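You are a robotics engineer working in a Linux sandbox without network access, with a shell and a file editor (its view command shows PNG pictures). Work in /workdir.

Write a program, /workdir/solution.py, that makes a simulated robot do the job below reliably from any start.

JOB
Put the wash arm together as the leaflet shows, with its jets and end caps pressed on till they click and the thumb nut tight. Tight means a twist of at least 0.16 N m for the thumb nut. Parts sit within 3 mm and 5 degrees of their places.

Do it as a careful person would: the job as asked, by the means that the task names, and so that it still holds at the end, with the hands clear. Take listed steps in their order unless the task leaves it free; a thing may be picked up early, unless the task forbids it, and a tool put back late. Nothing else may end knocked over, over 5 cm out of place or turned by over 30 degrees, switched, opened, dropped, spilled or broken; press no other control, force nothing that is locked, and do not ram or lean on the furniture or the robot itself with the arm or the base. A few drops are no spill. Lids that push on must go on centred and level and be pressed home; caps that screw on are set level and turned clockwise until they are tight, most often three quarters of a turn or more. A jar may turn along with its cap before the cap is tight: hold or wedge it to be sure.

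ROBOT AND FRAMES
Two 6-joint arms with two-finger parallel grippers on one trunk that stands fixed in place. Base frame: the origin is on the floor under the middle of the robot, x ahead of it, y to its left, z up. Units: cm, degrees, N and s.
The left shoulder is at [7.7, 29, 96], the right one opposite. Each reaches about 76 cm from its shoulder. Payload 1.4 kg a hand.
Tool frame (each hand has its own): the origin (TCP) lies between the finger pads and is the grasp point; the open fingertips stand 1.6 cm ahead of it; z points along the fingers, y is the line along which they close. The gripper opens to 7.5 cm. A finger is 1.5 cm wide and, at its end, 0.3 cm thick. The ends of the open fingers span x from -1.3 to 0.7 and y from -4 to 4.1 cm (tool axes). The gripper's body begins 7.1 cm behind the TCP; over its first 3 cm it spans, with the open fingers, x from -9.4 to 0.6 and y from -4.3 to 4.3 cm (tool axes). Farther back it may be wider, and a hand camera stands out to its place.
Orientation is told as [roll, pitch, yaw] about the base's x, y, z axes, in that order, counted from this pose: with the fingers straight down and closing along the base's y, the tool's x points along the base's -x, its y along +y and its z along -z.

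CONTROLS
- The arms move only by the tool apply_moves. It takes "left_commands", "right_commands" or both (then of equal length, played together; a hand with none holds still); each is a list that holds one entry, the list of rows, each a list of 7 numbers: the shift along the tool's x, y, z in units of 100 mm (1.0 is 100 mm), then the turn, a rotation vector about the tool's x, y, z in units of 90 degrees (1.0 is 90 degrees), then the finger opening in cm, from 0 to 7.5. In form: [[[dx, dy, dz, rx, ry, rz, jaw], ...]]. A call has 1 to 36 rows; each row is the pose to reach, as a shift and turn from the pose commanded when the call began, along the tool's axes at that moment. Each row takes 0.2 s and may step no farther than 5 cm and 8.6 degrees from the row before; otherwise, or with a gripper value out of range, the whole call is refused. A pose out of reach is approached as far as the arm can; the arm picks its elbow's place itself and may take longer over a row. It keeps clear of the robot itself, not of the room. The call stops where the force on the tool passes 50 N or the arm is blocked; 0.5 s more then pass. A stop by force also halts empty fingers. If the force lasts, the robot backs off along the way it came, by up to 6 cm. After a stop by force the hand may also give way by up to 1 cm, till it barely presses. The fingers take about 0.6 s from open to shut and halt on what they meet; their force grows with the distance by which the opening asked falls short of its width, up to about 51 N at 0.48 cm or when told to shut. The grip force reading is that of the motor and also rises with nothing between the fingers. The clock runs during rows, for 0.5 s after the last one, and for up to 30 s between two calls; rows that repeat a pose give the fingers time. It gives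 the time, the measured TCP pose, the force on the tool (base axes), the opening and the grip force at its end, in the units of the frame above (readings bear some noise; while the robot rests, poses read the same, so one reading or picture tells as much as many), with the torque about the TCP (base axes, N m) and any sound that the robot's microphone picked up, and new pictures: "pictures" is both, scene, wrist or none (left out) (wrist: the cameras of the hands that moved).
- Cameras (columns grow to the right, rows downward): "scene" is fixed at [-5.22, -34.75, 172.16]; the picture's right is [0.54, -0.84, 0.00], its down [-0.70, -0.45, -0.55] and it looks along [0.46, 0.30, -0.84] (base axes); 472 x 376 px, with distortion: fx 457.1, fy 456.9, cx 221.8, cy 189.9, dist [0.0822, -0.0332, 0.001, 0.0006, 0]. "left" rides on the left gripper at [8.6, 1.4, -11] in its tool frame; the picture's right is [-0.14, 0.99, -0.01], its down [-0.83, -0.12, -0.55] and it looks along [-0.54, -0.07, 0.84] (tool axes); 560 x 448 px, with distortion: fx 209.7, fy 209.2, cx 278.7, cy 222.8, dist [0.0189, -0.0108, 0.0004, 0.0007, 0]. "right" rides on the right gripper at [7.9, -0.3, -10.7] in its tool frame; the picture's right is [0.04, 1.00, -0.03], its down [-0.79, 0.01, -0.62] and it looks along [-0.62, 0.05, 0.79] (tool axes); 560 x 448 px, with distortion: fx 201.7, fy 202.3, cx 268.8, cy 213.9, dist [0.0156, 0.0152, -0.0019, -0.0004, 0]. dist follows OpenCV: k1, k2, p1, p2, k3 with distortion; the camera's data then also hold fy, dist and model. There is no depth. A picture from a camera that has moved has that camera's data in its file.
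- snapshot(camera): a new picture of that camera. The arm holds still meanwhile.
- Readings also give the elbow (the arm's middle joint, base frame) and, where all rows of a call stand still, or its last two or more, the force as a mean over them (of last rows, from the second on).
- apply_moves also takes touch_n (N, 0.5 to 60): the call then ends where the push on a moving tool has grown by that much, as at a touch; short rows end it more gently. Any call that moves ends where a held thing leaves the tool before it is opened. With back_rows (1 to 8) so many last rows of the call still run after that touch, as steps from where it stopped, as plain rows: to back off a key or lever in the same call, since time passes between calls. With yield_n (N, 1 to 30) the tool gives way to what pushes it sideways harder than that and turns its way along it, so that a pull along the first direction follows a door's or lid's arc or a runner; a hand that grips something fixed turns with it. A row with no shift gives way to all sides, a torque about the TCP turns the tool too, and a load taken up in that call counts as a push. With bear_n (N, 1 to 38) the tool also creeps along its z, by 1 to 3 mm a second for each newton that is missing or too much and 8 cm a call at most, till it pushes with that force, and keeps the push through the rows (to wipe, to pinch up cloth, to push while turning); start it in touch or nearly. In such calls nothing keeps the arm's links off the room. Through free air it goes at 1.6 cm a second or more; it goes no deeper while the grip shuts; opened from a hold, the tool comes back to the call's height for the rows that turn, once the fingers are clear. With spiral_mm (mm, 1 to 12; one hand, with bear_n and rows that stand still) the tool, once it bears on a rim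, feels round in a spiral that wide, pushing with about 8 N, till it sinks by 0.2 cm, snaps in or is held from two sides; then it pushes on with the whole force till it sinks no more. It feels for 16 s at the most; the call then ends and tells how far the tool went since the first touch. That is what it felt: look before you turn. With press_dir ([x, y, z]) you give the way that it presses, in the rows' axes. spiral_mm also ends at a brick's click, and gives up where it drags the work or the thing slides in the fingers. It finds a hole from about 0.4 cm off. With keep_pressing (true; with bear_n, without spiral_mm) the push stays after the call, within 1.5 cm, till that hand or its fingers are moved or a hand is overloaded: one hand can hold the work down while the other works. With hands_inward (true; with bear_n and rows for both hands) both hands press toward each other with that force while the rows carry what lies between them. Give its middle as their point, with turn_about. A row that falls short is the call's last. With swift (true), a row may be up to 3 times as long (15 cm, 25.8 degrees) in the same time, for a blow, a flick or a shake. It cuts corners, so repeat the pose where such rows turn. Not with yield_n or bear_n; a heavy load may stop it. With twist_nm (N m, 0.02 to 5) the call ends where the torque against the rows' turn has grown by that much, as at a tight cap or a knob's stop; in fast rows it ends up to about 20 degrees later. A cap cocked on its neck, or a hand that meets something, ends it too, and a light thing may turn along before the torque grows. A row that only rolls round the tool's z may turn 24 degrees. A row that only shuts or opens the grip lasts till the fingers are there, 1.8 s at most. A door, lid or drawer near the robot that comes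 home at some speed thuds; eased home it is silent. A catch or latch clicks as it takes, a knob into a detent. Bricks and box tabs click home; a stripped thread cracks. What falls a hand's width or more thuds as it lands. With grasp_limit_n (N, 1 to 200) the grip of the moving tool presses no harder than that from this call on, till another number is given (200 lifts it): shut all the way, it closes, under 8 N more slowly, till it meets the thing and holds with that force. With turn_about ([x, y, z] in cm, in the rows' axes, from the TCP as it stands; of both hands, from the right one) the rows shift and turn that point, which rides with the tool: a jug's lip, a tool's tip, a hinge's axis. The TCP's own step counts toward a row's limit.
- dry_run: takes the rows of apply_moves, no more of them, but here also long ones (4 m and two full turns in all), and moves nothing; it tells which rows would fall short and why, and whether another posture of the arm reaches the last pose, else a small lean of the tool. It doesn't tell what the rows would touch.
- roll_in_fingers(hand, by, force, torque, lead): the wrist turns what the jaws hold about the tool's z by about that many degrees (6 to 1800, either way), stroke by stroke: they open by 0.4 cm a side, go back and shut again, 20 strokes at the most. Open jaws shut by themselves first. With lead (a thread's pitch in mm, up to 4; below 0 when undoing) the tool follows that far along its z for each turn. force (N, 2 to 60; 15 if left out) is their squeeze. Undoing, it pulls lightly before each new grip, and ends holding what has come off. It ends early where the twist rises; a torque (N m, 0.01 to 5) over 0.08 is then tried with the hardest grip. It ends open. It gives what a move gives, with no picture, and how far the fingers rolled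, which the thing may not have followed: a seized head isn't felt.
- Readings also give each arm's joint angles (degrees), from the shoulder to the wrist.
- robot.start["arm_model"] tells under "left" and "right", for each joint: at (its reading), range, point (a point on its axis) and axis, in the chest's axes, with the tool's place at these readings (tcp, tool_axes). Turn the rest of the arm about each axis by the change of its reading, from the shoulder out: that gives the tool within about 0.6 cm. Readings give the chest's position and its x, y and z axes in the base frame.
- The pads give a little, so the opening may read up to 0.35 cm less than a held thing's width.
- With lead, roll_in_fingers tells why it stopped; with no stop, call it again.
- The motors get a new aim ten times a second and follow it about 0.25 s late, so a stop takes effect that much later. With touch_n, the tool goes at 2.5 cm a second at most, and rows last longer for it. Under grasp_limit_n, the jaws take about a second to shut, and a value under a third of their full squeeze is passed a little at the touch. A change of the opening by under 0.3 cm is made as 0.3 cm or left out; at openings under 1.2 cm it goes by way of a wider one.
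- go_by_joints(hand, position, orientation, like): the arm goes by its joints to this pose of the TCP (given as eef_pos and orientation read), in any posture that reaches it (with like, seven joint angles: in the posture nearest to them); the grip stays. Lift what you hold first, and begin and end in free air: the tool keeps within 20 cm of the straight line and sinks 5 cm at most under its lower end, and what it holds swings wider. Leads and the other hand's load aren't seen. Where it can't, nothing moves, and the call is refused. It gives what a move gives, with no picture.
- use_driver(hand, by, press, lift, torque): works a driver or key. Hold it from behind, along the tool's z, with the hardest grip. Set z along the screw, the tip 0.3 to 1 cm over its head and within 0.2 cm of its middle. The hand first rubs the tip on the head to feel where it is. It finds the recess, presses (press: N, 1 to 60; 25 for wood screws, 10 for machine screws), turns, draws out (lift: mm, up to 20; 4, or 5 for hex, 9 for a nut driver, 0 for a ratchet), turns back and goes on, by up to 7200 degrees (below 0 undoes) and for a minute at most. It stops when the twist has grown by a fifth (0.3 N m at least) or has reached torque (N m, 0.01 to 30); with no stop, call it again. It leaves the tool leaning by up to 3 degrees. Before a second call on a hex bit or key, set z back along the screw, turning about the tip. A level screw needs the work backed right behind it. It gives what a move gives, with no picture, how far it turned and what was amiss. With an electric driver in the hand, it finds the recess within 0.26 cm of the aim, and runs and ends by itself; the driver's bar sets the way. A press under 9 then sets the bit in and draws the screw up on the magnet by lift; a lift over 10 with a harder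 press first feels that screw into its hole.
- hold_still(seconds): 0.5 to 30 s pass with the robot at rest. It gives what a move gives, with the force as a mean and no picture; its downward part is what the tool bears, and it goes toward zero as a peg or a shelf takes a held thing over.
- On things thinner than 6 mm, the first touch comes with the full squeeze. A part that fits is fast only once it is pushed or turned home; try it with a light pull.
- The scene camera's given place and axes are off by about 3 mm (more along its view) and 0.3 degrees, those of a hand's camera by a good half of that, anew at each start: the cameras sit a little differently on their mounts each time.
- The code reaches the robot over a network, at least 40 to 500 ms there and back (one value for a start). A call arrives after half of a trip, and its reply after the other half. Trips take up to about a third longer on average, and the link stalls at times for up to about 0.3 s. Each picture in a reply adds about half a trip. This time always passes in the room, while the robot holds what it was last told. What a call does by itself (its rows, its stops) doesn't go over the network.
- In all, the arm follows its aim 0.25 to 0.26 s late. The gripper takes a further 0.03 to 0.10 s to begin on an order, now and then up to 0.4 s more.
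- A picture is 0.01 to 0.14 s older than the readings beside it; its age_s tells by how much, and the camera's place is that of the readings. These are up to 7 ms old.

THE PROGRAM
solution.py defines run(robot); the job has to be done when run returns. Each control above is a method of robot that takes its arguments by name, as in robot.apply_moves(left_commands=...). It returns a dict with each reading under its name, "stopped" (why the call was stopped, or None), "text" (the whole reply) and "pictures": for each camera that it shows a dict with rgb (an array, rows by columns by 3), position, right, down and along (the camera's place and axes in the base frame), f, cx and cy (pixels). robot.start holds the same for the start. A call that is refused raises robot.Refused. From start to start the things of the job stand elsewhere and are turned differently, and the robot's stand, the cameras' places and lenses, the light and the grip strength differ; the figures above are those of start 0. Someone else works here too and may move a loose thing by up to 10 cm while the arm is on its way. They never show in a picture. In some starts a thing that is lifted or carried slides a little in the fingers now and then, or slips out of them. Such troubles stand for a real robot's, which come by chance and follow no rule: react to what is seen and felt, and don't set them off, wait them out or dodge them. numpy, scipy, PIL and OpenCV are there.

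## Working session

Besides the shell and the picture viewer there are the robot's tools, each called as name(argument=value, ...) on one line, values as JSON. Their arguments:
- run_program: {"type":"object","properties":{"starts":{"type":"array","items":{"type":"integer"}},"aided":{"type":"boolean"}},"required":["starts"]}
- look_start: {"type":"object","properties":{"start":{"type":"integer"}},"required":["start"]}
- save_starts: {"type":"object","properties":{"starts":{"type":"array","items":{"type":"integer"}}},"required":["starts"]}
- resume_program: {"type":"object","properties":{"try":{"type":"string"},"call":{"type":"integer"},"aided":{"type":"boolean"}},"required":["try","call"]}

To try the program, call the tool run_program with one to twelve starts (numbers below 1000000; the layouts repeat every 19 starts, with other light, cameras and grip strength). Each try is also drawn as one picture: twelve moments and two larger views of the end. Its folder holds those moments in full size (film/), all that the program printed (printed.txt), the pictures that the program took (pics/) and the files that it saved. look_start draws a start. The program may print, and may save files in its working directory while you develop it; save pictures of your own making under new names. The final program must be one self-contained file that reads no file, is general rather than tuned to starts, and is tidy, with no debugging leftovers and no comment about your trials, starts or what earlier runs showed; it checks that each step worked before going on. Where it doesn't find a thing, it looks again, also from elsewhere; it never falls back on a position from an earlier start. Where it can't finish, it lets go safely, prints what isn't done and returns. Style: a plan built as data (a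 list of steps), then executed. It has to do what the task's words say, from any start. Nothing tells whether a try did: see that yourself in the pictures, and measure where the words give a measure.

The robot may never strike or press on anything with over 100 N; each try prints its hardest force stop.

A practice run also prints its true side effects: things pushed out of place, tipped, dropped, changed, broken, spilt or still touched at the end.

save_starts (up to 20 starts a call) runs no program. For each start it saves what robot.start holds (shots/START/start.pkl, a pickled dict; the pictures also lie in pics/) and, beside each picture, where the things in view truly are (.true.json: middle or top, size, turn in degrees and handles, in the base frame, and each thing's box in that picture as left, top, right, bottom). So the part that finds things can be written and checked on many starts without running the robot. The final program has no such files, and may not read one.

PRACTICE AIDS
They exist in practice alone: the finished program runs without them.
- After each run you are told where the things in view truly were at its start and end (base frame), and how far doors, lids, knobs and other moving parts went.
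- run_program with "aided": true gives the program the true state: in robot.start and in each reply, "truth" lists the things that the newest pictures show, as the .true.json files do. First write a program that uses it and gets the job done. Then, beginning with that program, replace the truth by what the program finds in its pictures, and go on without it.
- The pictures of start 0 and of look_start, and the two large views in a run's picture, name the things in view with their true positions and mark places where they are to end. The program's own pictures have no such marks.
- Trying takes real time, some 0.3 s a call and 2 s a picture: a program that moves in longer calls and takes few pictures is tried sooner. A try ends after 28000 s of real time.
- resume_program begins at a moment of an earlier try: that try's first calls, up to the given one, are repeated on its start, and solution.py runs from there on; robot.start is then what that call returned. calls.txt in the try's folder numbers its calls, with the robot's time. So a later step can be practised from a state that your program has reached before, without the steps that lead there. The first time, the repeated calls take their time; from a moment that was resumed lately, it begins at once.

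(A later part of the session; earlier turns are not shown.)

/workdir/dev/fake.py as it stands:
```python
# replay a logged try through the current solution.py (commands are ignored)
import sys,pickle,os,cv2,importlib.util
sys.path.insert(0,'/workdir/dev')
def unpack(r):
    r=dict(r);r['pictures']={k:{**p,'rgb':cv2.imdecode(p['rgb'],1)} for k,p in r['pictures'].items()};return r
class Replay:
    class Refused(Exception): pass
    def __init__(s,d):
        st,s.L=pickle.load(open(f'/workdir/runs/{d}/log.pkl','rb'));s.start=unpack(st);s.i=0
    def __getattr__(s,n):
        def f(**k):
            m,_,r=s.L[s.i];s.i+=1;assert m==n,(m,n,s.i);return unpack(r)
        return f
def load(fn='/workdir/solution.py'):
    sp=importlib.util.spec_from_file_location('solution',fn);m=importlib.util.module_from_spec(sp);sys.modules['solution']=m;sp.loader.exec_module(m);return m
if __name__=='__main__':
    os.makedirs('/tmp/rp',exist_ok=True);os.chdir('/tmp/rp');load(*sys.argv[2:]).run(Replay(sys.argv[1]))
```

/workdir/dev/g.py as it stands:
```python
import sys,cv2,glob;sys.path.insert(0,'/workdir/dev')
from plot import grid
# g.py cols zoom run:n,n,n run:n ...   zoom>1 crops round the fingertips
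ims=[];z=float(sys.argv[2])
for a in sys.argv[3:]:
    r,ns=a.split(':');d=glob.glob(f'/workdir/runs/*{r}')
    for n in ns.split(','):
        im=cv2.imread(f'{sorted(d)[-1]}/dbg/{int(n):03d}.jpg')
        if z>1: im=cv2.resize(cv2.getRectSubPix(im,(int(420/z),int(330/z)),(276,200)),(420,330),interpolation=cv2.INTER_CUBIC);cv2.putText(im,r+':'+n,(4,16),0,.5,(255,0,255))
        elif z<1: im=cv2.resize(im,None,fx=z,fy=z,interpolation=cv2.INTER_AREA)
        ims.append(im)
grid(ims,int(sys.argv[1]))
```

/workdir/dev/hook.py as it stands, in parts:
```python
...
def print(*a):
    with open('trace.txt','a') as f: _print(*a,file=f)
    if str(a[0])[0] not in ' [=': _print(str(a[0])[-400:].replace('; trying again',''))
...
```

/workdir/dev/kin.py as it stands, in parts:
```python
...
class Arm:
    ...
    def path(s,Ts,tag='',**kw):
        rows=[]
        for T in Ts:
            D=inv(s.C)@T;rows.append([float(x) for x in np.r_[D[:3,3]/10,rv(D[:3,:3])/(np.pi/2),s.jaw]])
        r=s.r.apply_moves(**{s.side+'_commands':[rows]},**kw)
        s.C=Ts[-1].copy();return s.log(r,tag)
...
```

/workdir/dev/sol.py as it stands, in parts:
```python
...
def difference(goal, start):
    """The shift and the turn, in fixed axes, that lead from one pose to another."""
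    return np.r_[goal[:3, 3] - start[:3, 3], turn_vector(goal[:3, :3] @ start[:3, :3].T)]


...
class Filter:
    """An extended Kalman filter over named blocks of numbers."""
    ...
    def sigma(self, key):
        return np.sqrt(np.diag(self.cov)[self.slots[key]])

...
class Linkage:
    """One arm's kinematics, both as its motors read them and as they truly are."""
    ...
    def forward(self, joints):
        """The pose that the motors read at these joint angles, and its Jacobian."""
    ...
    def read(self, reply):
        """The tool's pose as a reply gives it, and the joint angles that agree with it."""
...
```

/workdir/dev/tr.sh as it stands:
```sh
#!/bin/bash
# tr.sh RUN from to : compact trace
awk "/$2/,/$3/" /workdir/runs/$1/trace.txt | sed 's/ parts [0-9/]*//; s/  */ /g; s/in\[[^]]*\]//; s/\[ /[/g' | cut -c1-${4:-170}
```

```bash
cd /workdir && cat > dev/n2.py <<'EOF'
import pickle,sys,numpy as np
np.set_printoptions(suppress=True,precision=2,linewidth=200)
run,a,b=sys.argv[1],int(sys.argv[2]),int(sys.argv[3])
st,L=pickle.load(open(f'/workdir/runs/{run}/log.pkl','rb'))
for i,(n,k,r) in enumerate(L):
    if a<=i+1<=b:
        side='left' if 'left_commands' in k else 'right' if 'right_commands' in k else None
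        if not side: continue
        s=f"{i+1} {side[0]} rows{len(k[side+'_commands'][0])} jaw{k[side+'_commands'][0][-1][6]:.1f} lim{k.get('grasp_limit_n','')} w{r[side+'_width']} g{r[side+'_gripper_force']} F{r[side+'_force']} M{r[side+'_moment']} q6 {r[side+'_joint angles'][6]}"
        for t in r.get('truth',[]) if r.get('pictures') else []:
            if t['name'] in('thumb nut','wash arm'): s+=f" {t['name'][:4]} yaw{t['yaw']} z{t['centre'][2]}"
        print(s)
EOF
python3 dev/n2.py 021_start13 600 690 | cut -c1-190; python3 - <<'EOF'
import pickle
st,L=pickle.load(open('/workdir/runs/021_start13/log.pkl','rb'))
print([t for t in L[-2][2].get('truth',[]) if t['name']=='thumb nut'])
EOF
```

```text
600 l rows4 jaw5.8 lim w5.78 g0.0 F[1.2, 0.0, -0.1] M[0.04, -0.01, -0.04] q6 -66.8
601 l rows21 jaw5.8 lim w5.78 g0.1 F[-0.3, 0.7, -0.9] M[0.02, 0.02, -0.03] q6 44.1
602 l rows14 jaw5.8 lim w5.78 g0.0 F[0.9, -0.4, 0.7] M[0.02, -0.03, 0.05] q6 44.6 wash yaw-116.0 z78.7 thum yaw30.0 z82.5
603 l rows2 jaw5.8 lim w5.78 g0.1 F[-0.6, 1.1, 1.2] M[0.01, -0.01, 0.01] q6 44.7
604 l rows2 jaw5.8 lim w5.78 g0.2 F[-1.3, 0.9, 0.1] M[-0.02, 0.0, 0.0] q6 44.6
605 l rows4 jaw0.0 lim35 w2.81 g32.3 F[-0.3, 1.0, 1.8] M[-0.04, 0.05, 0.0] q6 44.6
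606 l rows24 jaw0.0 lim w2.81 g32.5 F[-3.6, 1.2, 0.7] M[0.05, 0.3, 0.01] q6 -66.2
607 l rows6 jaw0.0 lim w2.81 g32.8 F[-0.1, -0.7, 1.4] M[0.01, -0.01, 0.06] q6 -66.3
608 l rows6 jaw0.0 lim w2.81 g32.8 F[-0.4, -0.1, 1.8] M[0.0, 0.02, 0.02] q6 -66.3
609 l rows4 jaw5.8 lim w5.81 g0.1 F[-1.0, 1.1, 0.1] M[-0.01, 0.0, -0.01] q6 -66.3
610 l rows21 jaw5.8 lim w5.81 g0.1 F[-4.8, 3.3, -0.6] M[-0.01, 0.0, -0.02] q6 44.4
611 l rows14 jaw5.8 lim w5.81 g0.1 F[-1.6, 1.6, -1.3] M[0.03, -0.01, 0.0] q6 44.5 wash yaw-116.0 z78.7 thum yaw-80.0 z82.4
612 l rows2 jaw5.8 lim w5.81 g0.2 F[-0.8, 0.7, 0.9] M[0.04, 0.07, -0.04] q6 44.6
613 l rows2 jaw5.8 lim w5.81 g0.1 F[-1.7, 1.9, -0.4] M[0.0, -0.03, 0.0] q6 44.5
614 l rows2 jaw5.8 lim w5.81 g0.0 F[0.1, -0.5, -0.4] M[-0.02, -0.02, -0.03] q6 44.5
615 l rows4 jaw0.0 lim35 w2.84 g33.1 F[-1.9, 1.8, -0.9] M[-0.01, 0.01, 0.0] q6 44.5
616 l rows24 jaw0.0 lim w2.86 g34.0 F[-5.1, 0.9, 0.5] M[0.02, -0.05, 0.22] q6 -66.0
617 l rows4 jaw0.0 lim200 w2.84 g54.8 F[2.2, -0.9, 4.0] M[0.03, -0.21, 0.11] q6 -66.1
618 l rows6 jaw0.0 lim w2.84 g55.2 F[-3.6, 0.1, 1.5] M[-0.03, -0.18, 0.23] q6 -66.4
619 l rows6 jaw0.0 lim w2.84 g55.2 F[-3.2, -0.9, 1.0] M[0.01, -0.2, 0.27] q6 -66.8
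620 l rows6 jaw0.0 lim w2.84 g54.6 F[-0.4, 1.1, 4.3] M[-0.03, 0.13, 0.23] q6 -67.5
621 l rows6 jaw0.0 lim w2.84 g55.0 F[-0.2, 0.1, 1.1] M[0.01, 0.13, 0.24] q6 -68.3
622 l rows6 jaw0.0 lim w2.84 g54.7 F[-2.8, 2.1, 2.9] M[-0.03, 0.21, 0.21] q6 -69.8
623 l rows6 jaw0.0 lim w2.83 g54.1 F[-2.1, 0.4, 3.5] M[-0.11, 0.31, 0.14] q6 -71.7
624 l rows6 jaw0.0 lim w2.83 g54.4 F[-1.1, 0.3, -0.1] M[-0.03, 0.04, -0.03] q6 -71.6
625 l rows6 jaw0.0 lim w2.83 g53.9 F[-3.5, 0.9, -0.3] M[-0.03, -0.05, -0.01] q6 -71.6
626 l rows4 jaw5.8 lim w5.72 g0.0 F[-4.3, 0.8, -0.6] M[-0.04, 0.0, 0.0] q6 -71.7
627 l rows22 jaw5.8 lim w5.72 g0.1 F[-1.5, 0.2, -0.3] M[-0.04, 0.01, -0.02] q6 44.2
628 l rows14 jaw5.8 lim w5.72 g0.1 F[-1.1, 2.0, -0.3] M[0.01, 0.0, 0.0] q6 44.5 wash yaw-116.0 z78.7 thum yaw-177.0 z82.4
629 l rows4 jaw0.0 lim35 w2.81 g30.0 F[-1.3, 1.7, -0.2] M[-0.01, 0.01, -0.02] q6 44.6
630 l rows24 jaw0.0 lim w2.86 g34.1 F[-4.1, 0.3, 0.0] M[0.01, 0.04, 0.2] q6 -66.0
631 l rows4 jaw0.0 lim200 w2.84 g55.6 F[-4.1, 0.4, 0.2] M[0.01, -0.25, 0.21] q6 -66.1
632 l rows6 jaw0.0 lim w2.84 g54.6 F[-4.6, 1.0, 1.3] M[-0.04, -0.16, 0.22] q6 -66.3
633 l rows6 jaw0.0 lim w2.84 g55.2 F[1.5, 0.1, 4.9] M[-0.01, 0.06, 0.2] q6 -66.6
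634 l rows6 jaw0.0 lim w2.84 g55.0 F[0.4, 0.6, 4.3] M[-0.05, 0.22, 0.25] q6 -67.1
635 l rows6 jaw0.0 lim w2.84 g55.2 F[-1.6, 0.6, 3.1] M[-0.04, 0.22, 0.23] q6 -67.7
636 l rows6 jaw0.0 lim w2.84 g54.8 F[-2.7, 1.7, 2.3] M[-0.04, 0.27, 0.25] q6 -69.1
637 l rows6 jaw0.0 lim w2.84 g54.9 F[-2.8, 1.1, 1.1] M[-0.02, 0.33, 0.18] q6 -70.7
638 l rows6 jaw0.0 lim w2.83 g54.2 F[-1.1, 1.0, 1.6] M[-0.01, -0.02, -0.01] q6 -70.7
639 l rows6 jaw0.0 lim w2.83 g54.5 F[-3.4, 2.2, 0.2] M[-0.06, 0.0, -0.03] q6 -70.7
640 l rows4 jaw5.8 lim w5.72 g0.1 F[-2.6, 1.8, -0.8] M[-0.02, 0.02, 0.0] q6 -70.7
641 l rows22 jaw5.8 lim w5.72 g0.0 F[-0.5, 0.6, -0.4] M[0.0, 0.02, -0.01] q6 44.1
642 l rows14 jaw5.8 lim w5.72 g0.1 F[1.1, -1.5, 0.8] M[0.0, 0.01, 0.03] q6 44.6 wash yaw-116.0 z78.7 thum yaw-177.0 z82.4
643 l rows2 jaw5.8 lim w5.72 g0.1 F[-0.3, -0.7, -1.0] M[0.02, -0.02, -0.04] q6 44.6
644 l rows2 jaw5.8 lim w5.72 g0.0 F[1.1, -0.7, 0.5] M[0.03, 0.0, 0.0] q6 44.7
645 l rows2 jaw5.8 lim w5.72 g0.1 F[-0.4, 0.9, 0.8] M[0.03, 0.05, -0.03] q6 44.7
646 l rows4 jaw0.0 lim35 w2.83 g33.0 F[0.1, 0.9, 0.6] M[0.0, 0.06, 0.0] q6 44.6
647 l rows24 jaw0.0 lim w2.86 g34.9 F[-4.1, 0.4, -0.2] M[0.0, 0.06, 0.21] q6 -65.4
648 l rows4 jaw0.0 lim200 w2.84 g55.2 F[-3.1, -0.1, -0.1] M[0.01, 0.0, 0.21] q6 -65.6
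649 l rows6 jaw0.0 lim w2.84 g55.5 F[-1.7, 0.0, 1.4] M[0.01, -0.17, 0.21] q6 -65.7
650 l rows6 jaw0.0 lim w2.84 g54.9 F[-1.3, 0.1, 4.0] M[-0.02, 0.24, 0.18] q6 -66.0
651 l rows6 jaw0.0 lim w2.84 g55.6 F[1.3, -0.6, 3.5] M[-0.03, 0.15, 0.2] q6 -66.4
652 l rows6 jaw0.0 lim w2.84 g55.3 F[1.7, -0.1, 1.9] M[-0.02, 0.2, 0.25] q6 -66.8
653 l rows6 jaw0.0 lim w2.84 g54.9 F[0.9, 0.5, 1.5] M[-0.06, 0.27, 0.22] q6 -67.6
654 l rows6 jaw0.0 lim w2.84 g54.7 F[-2.3, 1.4, 1.6] M[-0.01, 0.37, 0.21] q6 -69.1
655 l rows6 jaw0.0 lim w2.84 g54.5 F[0.5, -0.1, 0.1] M[0.03, 0.06, -0.04] q6 -69.0
656 l rows6 jaw0.0 lim w2.84 g55.1 F[-3.1, 0.5, 0.2] M[-0.02, 0.07, -0.04] q6 -69.0
657 l rows4 jaw5.8 lim w5.74 g0.1 F[-2.7, 1.7, -0.1] M[0.01, -0.02, -0.04] q6 -69.0
658 l rows21 jaw5.8 lim w5.74 g0.1 F[-4.0, 2.9, -0.7] M[-0.03, -0.02, -0.01] q6 44.2
659 l rows14 jaw5.8 lim w5.74 g0.1 F[1.3, -0.4, -0.5] M[-0.04, -0.03, 0.03] q6 44.7 wash yaw-116.0 z78.7 thum yaw-177.0 z82.4
660 l rows4 jaw0.0 lim35 w2.81 g32.6 F[-1.5, 1.0, 0.0] M[0.04, 0.02, -0.05] q6 44.7
661 l rows24 jaw0.0 lim w2.86 g36.6 F[-3.6, 1.0, -0.4] M[0.0, -0.03, 0.21] q6 -65.8
662 l rows4 jaw0.0 lim200 w2.84 g55.0 F[2.4, -0.3, 3.3] M[0.03, 0.06, 0.13] q6 -65.8
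663 l rows6 jaw0.0 lim w2.84 g55.2 F[3.0, -1.9, 6.3] M[0.0, 0.15, 0.22] q6 -65.9
664 l rows6 jaw0.0 lim w2.84 g55.3 F[1.6, -0.2, 5.1] M[-0.02, 0.09, 0.14] q6 -66.0
665 l rows6 jaw0.0 lim w2.84 g55.6 F[-2.6, 0.6, 1.2] M[0.01, 0.04, 0.25] q6 -66.6
666 l rows6 jaw0.0 lim w2.84 g55.1 F[-3.0, 0.6, 2.4] M[-0.03, 0.16, 0.25] q6 -67.3
667 l rows6 jaw0.0 lim w2.84 g54.8 F[-2.2, 1.4, 2.0] M[-0.02, 0.19, 0.23] q6 -68.5
668 l rows6 jaw0.0 lim w2.83 g54.7 F[-2.2, 1.0, 1.0] M[-0.03, 0.12, 0.19] q6 -70.2
669 l rows6 jaw0.0 lim w2.83 g54.5 F[-3.2, 1.6, -0.3] M[0.01, 0.01, 0.0] q6 -70.1
670 l rows6 jaw0.0 lim w2.83 g54.6 F[-3.5, 1.4, 0.4] M[0.02, -0.01, -0.02] q6 -70.1
671 l rows4 jaw5.8 lim w5.72 g0.1 F[-2.9, 1.1, -1.1] M[-0.01, -0.01, 0.01] q6 -70.1
672 l rows22 jaw5.8 lim w5.72 g0.1 F[-3.3, 1.9, -1.1] M[-0.03, -0.04, -0.05] q6 44.2
673 l rows14 jaw5.8 lim w5.72 g0.0 F[0.4, 0.4, -0.2] M[0.02, -0.02, 0.0] q6 44.5 wash yaw-116.0 z78.7 thum yaw-177.0 z82.4
674 l rows14 jaw5.8 lim w5.72 g0.1 F[1.0, -1.2, 0.8] M[0.0, -0.02, 0.0] q6 44.7 wash yaw-116.0 z78.7 thum yaw-177.0 z82.4
675 l rows4 jaw0.0 lim35 w2.81 g31.2 F[1.6, -0.7, 1.7] M[0.05, 0.02, 0.04] q6 44.7
676 l rows24 jaw0.0 lim w2.86 g34.4 F[-3.6, 0.7, 0.1] M[-0.04, 0.02, 0.21] q6 -65.5
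677 l rows4 jaw0.0 lim200 w2.84 g54.8 F[-3.3, 0.1, 0.6] M[-0.01, -0.13, 0.27] q6 -65.7
678 l rows6 jaw0.0 lim w2.84 g55.2 F[-1.8, -0.5, 2.4] M[-0.04, -0.06, 0.19] q6 -65.9
679 l rows6 jaw0.0 lim w2.84 g55.3 F[-3.3, 0.7, 1.1] M[0.02, -0.14, 0.22] q6 -66.4
680 l rows6 jaw0.0 lim w2.84 g55.1 F[0.5, -0.1, 4.9] M[-0.01, 0.12, 0.25] q6 -67.1
681 l rows6 jaw0.0 lim w2.84 g54.4 F[0.4, 0.9, 4.2] M[-0.03, 0.16, 0.23] q6 -67.9
682 l rows6 jaw0.0 lim w2.84 g54.7 F[-1.7, 1.5, 1.4] M[-0.02, 0.32, 0.15] q6 -69.3
683 l rows6 jaw0.0 lim w2.83 g55.0 F[-3.0, 1.1, 0.7] M[-0.05, 0.3, 0.16] q6 -70.9
684 l rows6 jaw0.0 lim w2.83 g54.4 F[-4.6, 2.3, 0.6] M[-0.01, 0.09, -0.02] q6 -71.0
685 l rows6 jaw0.0 lim w2.83 g54.5 F[-1.7, 0.4, -0.7] M[0.04, 0.11, -0.01] q6 -71.1
686 l rows4 jaw5.8 lim w5.72 g0.0 F[-1.4, 0.7, -0.6] M[-0.02, -0.03, 0.02] q6 -71.0
687 l rows22 jaw5.8 lim w5.72 g0.1 F[-4.0, 3.2, -0.3] M[-0.01, -0.03, -0.04] q6 44.3
688 l rows14 jaw5.8 lim w5.72 g0.1 F[-2.0, 2.2, -0.4] M[0.0, -0.01, 0.0] q6 44.5 wash yaw-116.0 z78.7 thum yaw-177.0 z82.4
689 l rows4 jaw0.0 lim35 w2.81 g30.6 F[0.9, 0.6, 0.6] M[-0.01, -0.02, -0.03] q6 44.5
690 l rows24 jaw0.0 lim w2.86 g35.2 F[-4.8, 0.3, 0.9] M[-0.02, -0.09, 0.2] q6 -66.0
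[{'name': 'thumb nut', 'centre': [54.1, 6.2, 82.4], 'size': [3.0, 3.0, 1.6], 'yaw': -178.0, 'tilt': 0, 'foot_top_z': [81.6, 83.2]}]
```

```bash
cd /workdir && n=$(grep -n "doesn't find" runs/021_start15/trace.txt | head -1 | cut -d: -f1); sed -n "$((n-62)),$((n+3))p" runs/021_start15/trace.txt | grep -v line_up | sed 's/ parts [0-9/]*//; s/  */ /g; s/\[ /[/g' | cut -c1-200
```

```text
 #63 c127 r pick.hover pad[46.16 -31.06 1.36] w3.07 wash 0/0 off[0.01 -0.02 0.01] 1/0
 #64 c129 r pick.look pad[46.11 -31.05 1.36] w1.58 wash 0/0 off[-0.02 -0.01 0.01] 1/0
 #65 c131 r carry_to.travel pad[44.67 -3.25 12.5 ] w1.57 wash 9/0 load 1/0 in[0.21 -0.01 2.09] rel[-5.08 -0.09 11.54] TRUE[-5.04 -0.14 11.5 ] tilt 1
 #67 c135 r touch_down.bear pad[44.56 -3.22 2.97] w1.57 wash 9/0 load 1/0 in[0.21 -0.01 2.08] rel[-5.09 0.01 2.02] TRUE[-5.1 0.07 2. ] tilt 1
 HEARD snap call 136
[136 332s] leave wash jet@-4.8 R
 #68 c140 r leave.rise pad[44.28 -3.33 4.68] w2.27 wash 10/0
=== STEP 4 wash jet@-7.4 call 140 t 340 scale 1.050
[140 340s] click_on wash jet@-7.4
[140 340s] pick R 14 wash jet[45. -33.8 0.4]
 #69 c141 r pick.travel pad[44.81 -33.63 5.76] w3.07 wash 0/0 off[-0.18 0.16 4.41] 1/0
 #70 c142 r pick.hover pad[45.2 -33.82 3.43] w3.07 wash 0/0 off[0.21 -0.02 2.09] 1/0
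 #71 c143 r pick.hover pad[44.88 -33.78 1.34] w3.07 wash 0/0 off[-0.12 0.01 -0. ] 1/0
 #72 c145 r pick.look pad[44.88 -33.79 1.36] w1.57 wash 0/0 off[-0.13 0.01 0.01] 1/0
 #73 c147 r carry_to.travel pad[42.9 -5.28 12.41] w1.57 wash 10/0 load 1/0 in[0.1 0. 2.11] rel[-7.67 -0.18 11.45] TRUE[-7.67 -0.17 11.4 ] tilt 1
 #75 c151 r touch_down.bear pad[42.59 -5.25 2.97] w1.57 wash 7/0 load 1/0 in[0.11 0. 2.11] rel[-7.81 -0. 2.01] TRUE[-7.72 0.04 2. ] tilt 1
 HEARD snap call 152
[152 371s] leave wash jet@-7.4 R
 #76 c156 r leave.rise pad[42.18 -5.54 4.45] w2.27 wash 8/0
=== STEP 5 wash jet@-10.0 call 156 t 379 scale 1.050
[156 379s] click_on wash jet@-10.0
[156 379s] pick R 26 wash jet[63.9 -30.2 0.4]
 #77 c157 r pick.travel pad[64.28 -29.84 6.8 ] w3.07 wash 0/0 off[0.35 0.4 5.45] 1/0
 #78 c158 r pick.hover pad[64.08 -30.26 3.66] w3.07 wash 0/0 off[0.14 -0.03 2.31] 1/0
 #79 c159 r pick.hover pad[63.92 -30.04 1.42] w3.07 wash 0/0 off[-0.01 0.2 0.08] 1/0
 #80 c160 r pick.hover pad[64.26 -30.45 1.83] w3.07 wash 0/0 off[0.34 -0.23 0.48] 1/0
 #81 c161 r pick.hover pad[63.76 -30.17 1.06] w3.07 wash 0/0 off[-0.17 0.05 -0.29] 1/0
 #82 c163 r pick.look pad[63.86 -30.18 1.2 ] w1.57 wash 0/0 off[-0.31 0. -0.15] 1/0
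 #83 c165 r carry_to.travel pad[40.3 -7.67 11.99] w1.57 wash 7/1 load 1/0 in[0.06 -0. 2. ] rel[-10.86 0.14 11.2 ] TRUE[-10.97 0.27 11.3 ] tilt 1
 #87 c174 r touch_down.bear pad[40.69 -7.45 3.28] w1.57 wash 2/0 load 1/0 in[0.06 0. 2. ] rel[-10.44 -0.02 2.48] TRUE[-10.55 0.1 2.5 ] tilt 0
[174 421s] gauge R 
 #88 c175 r gauge.look pad[40.7 -7.45 3.28] w1.57 wash 2/0 load 1/0 in[0.05 0.01 2. ] rel[-10.44 -0.01 2.49] TRUE[-10.55 0.1 2.5 ] tilt 0
 #92 c187 r touch_down.bear pad[40.6 -7.5 3.02] w1.57 wash 2/0 load 1/0 in[0.33 -0.02 1.61] rel[-10.78 0.14 2.46] TRUE[-10.55 0.1 2.3 ] tilt 1
[187 437s] gauge R 
 #93 c188 r gauge.look pad[40.6 -7.5 3.02] w1.57 wash 2/0 load 1/0 in[0.32 -0.01 1.61] rel[-10.78 0.14 2.47] TRUE[-10.55 0.1 2.3 ] tilt 1
 #96 c195 r touch_down.bear pad[41.31 -7.22 3.45] w1.57 wash 2/0 load 1/0 in[0.63 -0.02 1.28] rel[-10.38 -0.02 3.06] TRUE[-9.8 -0.31 2.7 ] tilt 1
[195 449s] gauge R 
 #97 c196 r gauge.look pad[41.31 -7.22 3.45] w1.57 wash 2/0 load 1/0 in[0.62 -0.02 1.28] rel[-10.38 -0.02 3.07] TRUE[-9.8 -0.31 2.7 ] tilt 1
 #99 c201 r touch_down.bear pad[40.93 -7.43 3.43] w1.57 wash 2/0 load 1/0 in[0.21 -0. 1.82] rel[-10.26 -0.15 2.73] TRUE[-10.22 -0.14 2.7 ] tilt 2
[201 456s] gauge R 
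 #100 c202 r gauge.look pad[40.93 -7.42 3.43] w1.57 wash 2/0 load 1/0 in[0.19 -0.01 1.8 ] rel[-10.26 -0.16 2.76] TRUE[-10.22 -0.14 2.7 ] tilt 2
 #103 c210 r touch_down.bear pad[40.59 -7.59 3.29] w1.57 wash 2/0 load 1/0 in[0.16 -0. 1.84] rel[-10.57 -0.04 2.59] TRUE[-10.49 0.02 2.5 ] tilt 4
[210 466s] gauge R 
 #104 c211 r gauge.look pad[40.6 -7.59 3.29] w1.57 wash 2/0 load 1/0 in[0.15 -0.01 1.84] rel[-10.58 -0.04 2.6 ] TRUE[-10.49 0.02 2.5 ] tilt 4
 #107 c219 r touch_down.bear pad[40.75 -7.31 3.44] w1.57 wash 2/0 load 1/0 in[0.3 -0.01 1.64] rel[-10.42 0.12 2.87] TRUE[-10.27 0.08 2.7 ] tilt 1
[219 478s] gauge R 
 #108 c220 r gauge.look pad[40.75 -7.31 3.44] w1.57 wash 2/0 load 1/0 in[0.31 -0.01 1.63] rel[-10.43 0.12 2.87] TRUE[-10.27 0.08 2.7 ] tilt 1
wash jet: the wash jet doesn't find its seat
[221 481s] recover
 #109 c222 r recover.rise pad[40.17 -7.76 7.67] w1.57 wash 8/1 load 1/0 in[0.15 -0. 1.85] rel[-10.96 0.15 6.96] TRUE[-10.9 0.2 6.9] tilt 2
[222 483s] hand_over R 22 R 14
```

```bash
cd /workdir && grep -n "STEP 1[1-6]\|^[a-zA-Z]" runs/021_start9/trace.txt; dev/tr.sh 021_start9 "STEP 13" "STEP 14" 120 | head -30
```

```text
230:=== STEP 11 rinse arm@0.0 call 357 t 800 scale 0.995
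247:=== STEP 12 thrust ring@0.0 call 383 t 858 scale 0.996
274:=== STEP 13 rinse arm@0.0 call 429 t 958 scale 0.995
330:rinse arm: the rinse arm doesn't stay crosswise
385:rinse arm: the rinse arm doesn't stay crosswise
407:=== STEP 14 thumb nut@0.0 call 640 t 1589 scale 0.998
425:=== STEP 15 thumb nut@0.0 call 666 t 1638 scale 0.996
473:=== STEP 16 rinse arm@0.0 call 815 t 2094 scale 0.996
477:END calls 819 pics 358 t 2108 real 2779 cpu 93
=== STEP 13 rinse arm@0.0 call 429 t 958 scale 0.995
[429 958s] straighten rinse arm@0.0
 #197 c430 l skew.travel pad[43.51 24.89 13.78] w7.51 wash 9/1 rinse 1/5 z4.46 a77.2
 #198 c431 l skew.travel pad[43.81 21.28 14.2 ] w7.51 wash 10/0 rinse 0/6 z4.46 a77.2
 #199 c432 l skew.travel pad[44.79 27.98 14.04] w7.51 wash 8/1 rinse 0/5 z4.46 a77.5
 #200 c434 l straighten.hover pad[40.03 23.25 7.4 ] w7.51 wash 4/1 rinse 0/3 z4.46 a77.5
 #201 c435 l straighten.hover pad[39.97 23.16 5.3 ] w7.51 wash 4/1 rinse 0/3 z4.46 a77.5
 #202 c436 l straighten.hover pad[39.94 23.21 5.29] w7.51 wash 4/1 rinse 0/4 z4.46 a77.5
 #203 c440 l skew.travel pad[43.13 24.84 13.99] w7.51 wash 9/1 rinse 0/5 z4.46 a89.5
 #204 c441 l skew.travel pad[43.75 21.56 14.14] w7.51 wash 10/0 rinse 0/5 z4.46 a89.5
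 #205 c442 l skew.travel pad[44.72 27.96 14.04] w7.51 wash 8/1 rinse 0/4 z4.46 a90.8
 #206 c444 l straighten.hover pad[40.09 23.14 7.44] w7.51 wash 4/1 rinse 0/4 z4.46 a90.8
 #207 c445 l straighten.hover pad[40.03 23.15 5.34] w7.51 wash 4/1 rinse 0/4 z4.46 a90.8
 #208 c446 l straighten.hover pad[39.91 23.17 5.32] w7.51 wash 4/1 rinse 0/3 z4.46 a90.8
 #209 c450 l skew.travel pad[43.1 24.68 14.07] w7.44 wash 9/1 rinse 0/5 z4.46 a90.0
 #210 c451 l skew.travel pad[43.67 21.47 14.13] w7.44 wash 10/0 rinse 0/6 z4.46 a90.0
 #211 c452 l skew.travel pad[44.72 27.92 14.19] w7.44 wash 8/1 rinse 0/5 z4.46 a92.0
 #212 c454 l straighten.hover pad[40.17 23.09 7.41] w7.44 wash 5/1 rinse 0/4 z4.46 a92.0
 #213 c455 l straighten.hover pad[39.96 23.19 5.41] w7.44 wash 4/1 rinse 0/4 z4.46 a92.0
 #214 c456 l straighten.hover pad[40.04 23.06 5.37] w7.44 wash 4/1 rinse 0/3 z4.46 a92.0
 #215 c460 l skew.travel pad[43.28 24.77 14.17] w7.47 wash 9/1 rinse 0/5 z4.46 a90.0
 #216 c461 l skew.travel pad[43.74 21.44 14.05] w7.47 wash 10/0 rinse 0/6 z4.46 a90.0
 #217 c462 l skew.travel pad[44.7 27.86 14.01] w7.47 wash 8/1 rinse 0/4 z4.46 a92.6
 #218 c464 l straighten.hover pad[40.17 23.03 7.51] w7.47 wash 5/1 rinse 0/4 z4.46 a92.6
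 #219 c465 l straighten.hover pad[39.95 23.21 5.41] w7.47 wash 4/1 rinse 0/4 z4.46 a92.6
 #220 c466 l straighten.hover pad[40.02 23.16 5.35] w7.47 wash 4/1 rinse 0/4 z4.46 a92.6
 #221 c470 l skew.travel pad[43.3 24.81 14.11] w7.47 wash 9/1 rinse 0/4 z4.46 a90.0
 #222 c471 l skew.travel pad[43.86 21.47 14.09] w7.47 wash 10/0 rinse 0/6 z4.46 a90.0
 #223 c472 l skew.travel pad[44.63 27.98 13.78] w7.47 wash 7/1 rinse 0/4 z4.46 a90.0
 #224 c474 l straighten.hover pad[40.03 23.17 7.35] w7.47 wash 4/1 rinse 0/3 z4.46 a90.0
```

```bash
cd /workdir && dev/tr.sh 021_start9 "STEP 11" "STEP 13" 220 | grep -v "pick\." | cut -c1-200 | tail -24; python3 dev/g.py 2 1.4 021_start9:197,203,209,211
```

```text
 #173 c378 l slide_on pad[50.11 23.92 5.2 ] w3.00 wash 9/0 load 3/1  rel[0.07 0.01 4.38] TRUE[0. 0. 4.6] tilt 0
 #174 c379 l slide_on.bear pad[50.06 23.94 5.17] w3.00 wash 9/0 load 3/1  rel[0.07 0.04 4.34] TRUE[0.11 0.09 4.6 ] tilt 0
[379 850s] leave rinse arm@0.0 L
 #175 c383 l leave.rise pad[49.72 24.06 10.04] w4.59 wash 10/0 rinse 4/2 z4.40 a89.8
=== STEP 12 thrust ring@0.0 call 383 t 858 scale 0.996
[383 858s] slide_on thrust ring@0.0
[383 858s] pick R 26 thrust ring[57. -4.5 0.4]
[390 877s] hand_over R 26 L 14
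 #180 c391 r hand_over.travel pad[39.37 7.97 7.25] w2.33 wash 3/0 load 1/0  rel[-15. 12.08 6.32] TRUE[-15. 12.15 6.25] tilt 0 rinse 0/1 z4.40 a89.8
 #181 c393 r hand_over.hover pad[36.95 11.76 1.17] w2.33 wash 2/0 load 1/0  rel[-11.03 14.2 0.23] TRUE[-11. 14.21 0.25] tilt 0 rinse 0/0 z4.40 a89.9
 #182 c398 r hand_over.rise pad[36.72 11.35 4.37] w5.33 wash 2/3 rinse 0/0 z4.40 a89.9
[398 895s] pick L 14 thrust ring[36.9 11.7 0. ]
 #187 c406 l carry_to.travel pad[50.15 23.23 11.73] w2.29 wash 10/0 load 1/0  rel[-0.64 0.15 10.98] TRUE[-0.6 0.05 10.85] tilt 0 rinse 1/2 z4.46 a90.0
 #188 c408 l line_up.hover pad[50.43 24.01 9.77] w2.29 wash 10/0 load 1/0  rel[0.13 -0.17 9.03] TRUE[0.08 -0.21 8.95] tilt 0 rinse 2/1 z4.47 a90.2
 #189 c413 l line_up.look pad[50.43 23.94 9.79] w2.29 wash 10/0 load 1/0  rel[0.07 -0.15 9.05] TRUE[-0.02 -0.2 8.95] tilt 0 rinse 2/1 z4.47 a90.4
 #190 c415 l line_up.look pad[50.42 23.93 9.8 ] w2.29 wash 10/0 load 1/0  rel[0.06 -0.14 9.06] TRUE[-0.02 -0.2 8.95] tilt 0 rinse 2/1 z4.47 a90.5
 #191 c420 l line_up.look pad[50.43 23.93 9.79] w2.29 wash 10/0 load 1/0  rel[0.06 -0.14 9.06] TRUE[-0.02 -0.2 8.95] tilt 0 rinse 2/1 z4.47 a90.6
 #192 c422 l slide_on pad[50.23 23.79 8.06] w2.29 wash 10/0 load 1/0  rel[-0.12 0.11 7.33] TRUE[-0.2 0.02 7.25] tilt 0 rinse 2/1 z4.46 a90.6
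 #193 c423 l slide_on pad[50.3 23.95 6.76] w2.29 wash 9/1 load 0/0  rel[0.03 0.05 6.03] TRUE[-0.01 -0.1 5.95] tilt 1 rinse 0/2 z4.46 a90.6
 #194 c424 l slide_on pad[50.31 23.91 6.72] w2.29 wash 10/0 load 0/0  rel[0.01 0.02 5.99] TRUE[-0.01 -0.1 6.05] tilt 0 rinse 0/2 z4.46 a90.6
 #195 c425 l slide_on.bear pad[50.26 23.9 6.7 ] w2.29 wash 10/0 load 0/0  rel[0. 0.03 5.97] TRUE[-0.01 -0.1 5.95] tilt 0 rinse 0/2 z4.46 a90.6
[425 950s] leave thrust ring@0.0 L
 #196 c429 l leave.rise pad[50.02 23.95 10.21] w3.92 wash 10/0 rinse 0/5 z4.46 a90.6
=== STEP 13 rinse arm@0.0 call 429 t 958 scale 0.995
```

View /workdir/v/a.png

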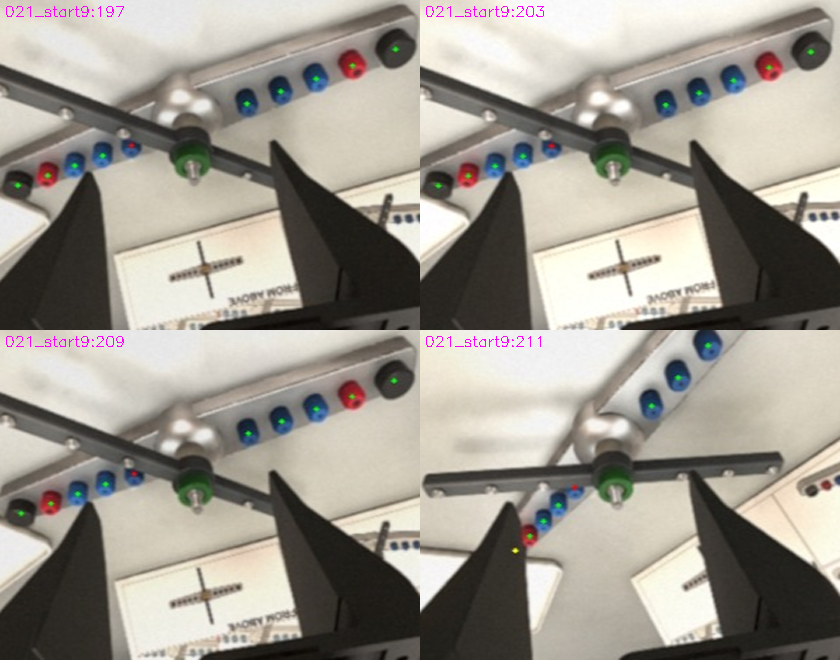

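```bash
cd /workdir && dev/tr.sh 021_start6 "STEP 15" "STEP 16" 90 | head -34; n=$(dev/tr.sh 021_start6 "STEP 15" "STEP 16" 90 | grep -o "#[0-9]*" | head -1 | tr -d '#'); python3 dev/g.py 3 1 021_start6:$n,$((n+1)),$((n+3))
```

```text
=== STEP 15 thumb nut@0.0 call 426 t 969 scale 0.952
[426 969s] tighten thumb nut@0.0
[426 969s] hold_down R
 #190 c428 r hold_down.travel pad[53.85 15.38 12.23] w0.00 wash 2/8 thumb 0/0 z7.98 off[7.
 #191 c429 r hold_down.travel pad[54.01 15.41 9.21] w0.00 wash 2/4 thumb 0/0 z7.98 off[7.9
 #192 c430 r set_finger_on.hover pad[54.31 14.66 5.37] w0.00 wash 0/1 thumb 0/0 z7.98 off[
 #193 c431 r set_finger_on.hover pad[54.21 14.86 4.22] w0.00 wash 0/0 thumb 0/0 z7.98 off[
 #194 c437 r hold_down.bear pad[53.6 13.85 2.35] w0.00 wash 0/0 thumb 0/0 z7.98 off[7.55 -
thumb nut: the fingers slid off the end cap
[437 997s] recover
 #195 c441 r recover.rise pad[54.02 13.87 5.68] w1.01 wash 0/2 thumb 0/0 z7.98 off[7.98 -1
[441 1006s] tighten thumb nut@0.0
[441 1006s] hold_down R
 #196 c442 r hold_down.travel pad[54.74 14.99 12.2 ] w0.00 wash 2/8 thumb 0/0 z7.98 off[8.
 #197 c443 r hold_down.travel pad[54.3 14.83 8.14] w0.00 wash 2/3 thumb 0/0 z7.98 off[8.35
 #198 c444 r set_finger_on.hover pad[54.16 14.58 5.02] w0.00 wash 0/1 thumb 0/0 z7.98 off[
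 #199 c445 r set_finger_on.hover pad[54.2 14.66 4.57] w0.00 wash 0/0 thumb 0/0 z7.98 off[8
 #200 c449 r hold_down.bear pad[53.4 14.01 2.21] w0.00 wash 0/0 thumb 0/0 z7.98 off[7.44 -
thumb nut: the fingers slid off the end cap
[449 1024s] recover
 #201 c453 r recover.rise pad[53.88 13.75 5.16] w1.01 wash 0/1 thumb 0/0 z7.98 off[7.93 -1
[453 1033s] forget
[453 1033s] survey
 #202 c455 l look_at.travel pad[35.74 18.07 17.92] w0.00 wash 9/0 thumb 0/0 z7.69 off[-12.
 #203 c456 l look_at.travel pad[47.71 26.84 16.23] w0.00 wash 7/0 thumb 1/0 z8.01 off[1.65
 #204 c457 l look_at.travel pad[31.93 53.73 17.17] w0.00 wash 3/0 thumb 0/0 z7.97 off[-14.
 #205 c458 l look_at.travel pad[42.71 58.05 17.44] w0.00 wash 0/0 thumb 0/0 z7.97 off[-3.4
 #206 c459 l look_at.travel pad[35.99 41.68 16.62] w0.00 wash 10/0 thumb 1/0 z7.95 off[-10
 #207 c461 r look_at.travel pad[31.49 2.17 17.68] w0.00 wash 5/0 thumb 0/0 z7.95 off[-14.6
 #208 c462 r look_at.travel pad[42.59 -2.08 16.92] w0.00 wash 7/1 thumb 1/0 z7.96 off[-3.6
 #209 c463 r look_at.travel pad[33.14 9.18 17.05] w0.00 wash 9/0 thumb 0/0 z7.96 off[-13.0
[463 1065s] tighten thumb nut@0.0
[463 1065s] hold_down R
 #210 c464 r hold_down.travel pad[54.42 15.23 11.84] w0.00 wash 6/4 thumb 0/0 z7.99 off[8.
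```

View /workdir/v/a.png

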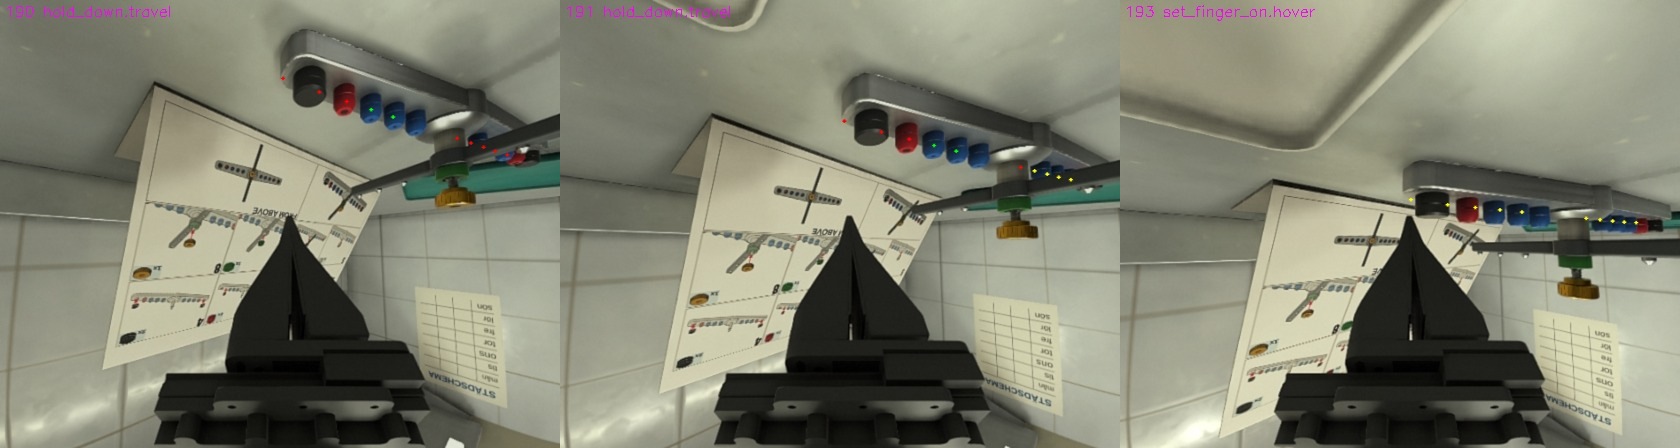

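```bash
cd /workdir && cat dev/s2.py; cat dev/rp.py | head -50; cat > dev/o1.py <<'EOF'
import sys,pickle,numpy as np
sys.path.insert(0,'/workdir/dev')
import sol
np.set_printoptions(suppress=True,precision=2,linewidth=200)
class U(pickle.Unpickler):
    def persistent_load(s,k): return None if k=='robot' else getattr(sol,k)
def load(run,k): return U(open(f'/workdir/runs/{run}/dbg/step{k}.pkl','rb')).load()[0]
if __name__=='__main__':
    run=sys.argv[1]
    for k in sys.argv[2].split(','):
        j=load(run,k);S=j.world.state
        for side in('left','right'):
            print(k,side,'off',np.degrees(S[side,'offsets']),'sd',np.degrees(S.sigma((side,'offsets'))),'sag',np.degrees(S[side,'sag']),'base',S[side,'base'][:3],np.degrees(S[side,'base'][3:]))
    st,L=pickle.load(open(f'/workdir/runs/{run}/log.pkl','rb'))
    for c in sys.argv[3:]:
        r=L[int(c)-1][2]
        for side in('left','right'): print(c,side,r[side+'_joint angles'],r[side+'_eef_pos'],r[side+'_orientation'])
EOF
python3 dev/o1.py 021_start6 15,16 428 464; dev/tr.sh 021_start6 "STEP 15" "STEP 16" 90 | sed -n 34,42p
```

```text
import re,glob,sys,pickle,numpy as np
np.set_printoptions(suppress=True,precision=1,linewidth=200)
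for d in sorted(glob.glob(f'/workdir/runs/{sys.argv[1]}_*')):
    st,L=pickle.load(open(d+'/log.pkl','rb'));o=[]
    for l in open(d+'/trace.txt'):
        if '] pick ' in l: lean=int(l.split()[4])
        m=re.search(r'c(\d+) (\w) pick.look pad\[(.*?)\].*? off\[(.*?)\]',l)
        if m:
            c=int(m[1]);s={'l':'left','r':'right'}[m[2]];p=np.array(m[3].split(),float)-np.array(m[4].split(),float);r=L[c-2][2];q=r[s+'_joint angles']
            T=np.array([t['centre'] for t in L[c-1][2]['truth'] if 'tray' not in t['name']])[:,:2]-p[:2];e=T[np.hypot(*T.T).argmin()]
            ro=r[s+'_orientation']
            if q[3]<58 or np.hypot(*e)>.8: o.append(f"{s[0]} e{q[3]:.0f} dl{-ro[1]-lean:.0f} {e}")
    print(d[-7:],' | '.join(o))
# perception-only replay of logged runs: rp.py [-v] RUN...
from fake import *
from sol import *
np.set_printoptions(suppress=True,linewidth=200,precision=2)
def replay(d,verbose,stop=None):
    R=Replay(d);J=Job(R);W=J.world;n=0;os.makedirs('/workdir/runs/999_rp/dbg',exist_ok=True);errs=[];tot=np.zeros(4,int)
    def look(A,r):
        nonlocal n;n+=1;pic=r['pictures'][A.side]
        if n==stop: raise StopIteration(J,A,r)
        v=W.look(A,pic);im=pic['rgb'][...,::-1].copy()
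        for t in W.things:
            for m in t.marks:
                c=(0,255,0) if m in t.seen else (0,0,255) if m in t.missed else (0,255,255)
                cv2.circle(im,tuple(np.int32(np.clip(v.project(W.centre(t,m)),-99,999)*8)),10,c,-1,cv2.LINE_AA,3)
        cv2.imwrite(f'/workdir/runs/999_rp/dbg/{n:03d}.jpg',im);w=J.wash_arm;o=[t for t in W.things if t is not w]
        s=f'#{n} {A.side[0]} {A.pad().round(1)} parts {sum(len(t.seen) for t in o)}/{sum(len(t.missed) for t in o)} of {len(o)}';tw=[t for t in r.get('truth',[]) if t['name']=='wash arm']
        if w:
            s+=f' wash {len(w.seen)}/{len(w.missed)}';tot[:]+=[len(w.seen),len(w.missed),sum(len(t.seen) for t in o),sum(len(t.missed) for t in o)]
            if tw: e=W.point(w)[:2]-tw[0]['centre'][:2];errs.append(length(e));s+=f" err{e} z{W.state['table'][0]-tw[0]['foot_top_z'][0]:.2f} s{W.scale/tw[0]['size'][0]*35:.3f}"
        if verbose: print(s+' SURPRISE'*W.surprised)
        W.surprised=False
    n=2
    for name,k,r in R.L:
        r=unpack(r);A=J.left if 'left_commands' in k or 'left' in (k.get('hand'),k.get('camera')) else J.right
        if name!='snapshot': A.note({**r,'stopped':None,'text':''})
        if name=='apply_moves': A.jaw=k[A.side+'_commands'][0][-1][6]
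        if A.load and (A.jaw>0 or A.width<.5):
            p=A.load;W.detach(p);w=J.wash_arm
            if W.gap(w,W.point(p))<0:
                m=min(w.marks,key=lambda m:length(W.point(w,m[1])-W.point(p)))
                if length((W.point(w,m[1])-W.point(p))[:2])<.5: w.marks=[x for x in w.marks if x!=m]+[(p.name,m[1],DECK)]
                W.remove(p);J.shake_up(A)
            else: W.state.loosen(p,[.1,.1,.3,0]);p.level=None
        if name=='snapshot' and A.jaw==0 and A.width>1 and not A.load:
            p=min((t for t in W.things if t is not J.wash_arm),key=lambda t:length(W.point(t)-A.pad()));W.state.loosen(p,[.15,.15,0,.02]);look(A,r)
            if p in W.things: W.attach(p,A)
        elif r['pictures']:
            if A.load and A.reply[A.side+'_force'][2]>3: J.shake_up(A)
            look(A,r)
    print(d,'pics',n,'wash err med %.2f max %.2f'%(np.median(errs or [0]),max(errs or [0])),tot,'things',len(W.things),flush=True)
if __name__=='__main__':
    for d in sys.argv[1:]:
        if d!='-v': replay(d,'-v' in sys.argv)
15 left off [ 0.32 -0.37  0.46 -1.08  0.61  3.81] sd [0.17 0.31 0.2  0.15 0.1  0.15] sag [-0.63 -0.02  0.16 -0.03] base [-0.07  0.25 -0.12] [ 0.11 -0.9 ]
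15 right off [ 0.17 -0.17  0.38 -4.94 -0.6   2.65] sd [0.17 0.5  0.37 0.36 0.23 0.21] sag [-0.8  -0.01 -0.36  0.02] base [-0.07 -0.47  0.12] [ 0.07 -0.91]
16 left off [ 0.01 -0.33  0.2  -0.53  0.49  3.78] sd [0.22 0.55 0.49 0.61 0.2  0.25] sag [-0.57 -0.02 -0.61 -0.  ] base [-0.03 -0.03  0.  ] [-0.07 -0.84]
16 right off [-0.02 -0.2  -0.13 -3.83 -0.79  1.94] sd [0.21 0.56 0.51 0.65 0.29 0.31] sag [-0.77  0.05  0.26 -0.02] base [ 0.05  0.01 -0.02] [ 0.25 -0.97]
428 left [-23.2, -12.3, 0.0, 117.9, 76.8, 90.0, -1.4] [20.87, 36.45, 97.18] [-0.1, 2.3, 21.7]
428 right [39.1, 68.0, 0.0, 35.4, 31.8, 76.3, -14.3] [55.0, 13.54, 86.18] [-1.0, -46.5, 59.5]
464 left [-23.8, -13.1, 0.0, 117.7, 76.4, 89.5, -2.6] [20.99, 36.68, 97.38] [-0.5, 1.0, 21.2]
464 right [39.8, 66.1, 0.0, 38.9, 30.2, 76.6, -13.7] [54.18, 13.85, 86.18] [-0.6, -46.4, 59.3]
 #210 c464 r hold_down.travel pad[54.42 15.23 11.84] w0.00 wash 6/4 thumb 0/0 z7.99 off[8.
 #211 c465 r hold_down.travel pad[54.44 15.28 8.86] w0.00 wash 5/0 thumb 0/0 z7.97 off[8.4
 #212 c466 r set_finger_on.hover pad[53.79 15.35 5.44] w0.00 wash 1/0 thumb 0/0 z7.97 off[
 #213 c467 r set_finger_on.hover pad[54.06 15.28 4.43] w0.00 wash 0/0 thumb 0/0 z7.97 off[
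 #214 c471 r hold_down.bear pad[54.06 14.82 3.52] w0.00 wash 0/0 thumb 0/0 z7.97 off[8.04 
 #215 c472 l tighten.travel pad[45.64 27.75 11.84] w5.60 wash 9/0 thumb 1/0 z7.93 off[-0.4
 #216 c473 l take_hold.hover pad[46.11 27.73 8.78] w5.60 wash 9/0 thumb 1/0 z7.91 off[0.02
 twist 0.04 w 2.68
 #217 c480 l take_hold.hover pad[46.13 27.67 8.66] w5.69 wash 9/0 thumb 1/0 z7.85 off[0.03
```

```bash
cd /workdir && cat > dev/o2.py <<'EOF'
import sys,pickle,glob,numpy as np
sys.path.insert(0,'/workdir/dev')
from sol import *
np.set_printoptions(suppress=True,precision=2,linewidth=200)
for run in sys.argv[1:]:
    st,L=pickle.load(open(f'/workdir/runs/{run}/log.pkl','rb'))
    for side in('left','right'):
        K=Linkage(side,st,Filter());E=[]
        for i,(n,k,r) in enumerate(L):
            if side+'_eef_pos' not in r: continue
            q=np.radians(r[side+'_joint angles'])[K.JOINTS];T,_=K.read(r);d=difference(T,K.forward(q)[0]);E.append(np.r_[i+1,np.degrees(q[2]),d[:3],np.degrees(d[3:])])
        E=np.array(E);print(run,side,'pivot0',K.pivots[0],K.pivots[1],'max',np.abs(E[:,2:]).max(0),'min elbow',E[:,1].min())
EOF
python3 dev/o2.py 021_start6 021_start12; python3 dev/s2.py 021
```

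```text
021_start6 left pivot0 [ 6.02 30.01 91.92] [ 7.57 31.28 96.01] max [0.1  0.08 0.09 0.11 0.14 0.14] min elbow 38.8
021_start6 right pivot0 [  6.02 -29.99  91.92] [  7.73 -28.95  96.01] max [0.09 0.08 0.09 0.11 0.14 0.12] min elbow 32.6
021_start12 left pivot0 [ 6.   30.   91.91] [ 7.89 29.36 96.  ] max [0.07 0.07 0.06 0.13 0.15 0.15] min elbow 62.4
021_start12 right pivot0 [  6.   -30.    91.91] [  7.68 -31.08  96.  ] max [0.07 0.07 0.09 0.11 0.13 0.14] min elbow 34.9
start10 l e54 dl2 [ 0. -0.] | l e46 dl2 [0.  0.1]
start12 r e50 dl6 [-2.3 -0.4]
start13 l e46 dl2 [0.1 0. ] | l e47 dl2 [0.  0.3]
start15 r e53 dl1 [ 0. -0.] | r e43 dl2 [ 0.4 -0. ] | l e54 dl-3 [ 0.3 -0.1]
start16 l e55 dl3 [0.1 0.1] | r e50 dl0 [ 0.1 -0. ] | r e51 dl1 [0.1 0.1] | r e51 dl1 [0.2 0.1]
start17 l e56 dl4 [0.1 0.1]
start18 
_start4 l e43 dl1 [0.2 0. ] | l e49 dl1 [ 0.3 -0. ] | l e58 dl1 [ 0.2 -0.1] | l e56 dl1 [ 0.2 -0. ] | l e54 dl1 [0.3 0. ]
_start5 l e46 dl4 [0.1 0.2] | r e58 dl-0 [0.2 0.2]
_start6 l e56 dl-0 [0.2 0.1] | l e50 dl-1 [0.2 0.2] | l e49 dl-0 [0.2 0.1] | r e58 dl-4 [0.3 0.1] | r e58 dl-5 [0.4 0.2] | l e55 dl-0 [0.4 0.1] | l e46 dl-1 [0.4 0.2]
_start7 
_start9 l e54 dl-3 [ 0.  -0.2] | l e56 dl-3 [ 0.  -0.2] | l e46 dl-2 [ 0.  -0.2] | r e49 dl-3 [ 0.  -0.2] | r e45 dl-3 [ 0.  -0.2] | r e56 dl-3 [ 0.1 -0.1] | l e52 dl-3 [ 0.1 -0.2] | r e47 dl-3 [ 0.1 -0.2]
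```

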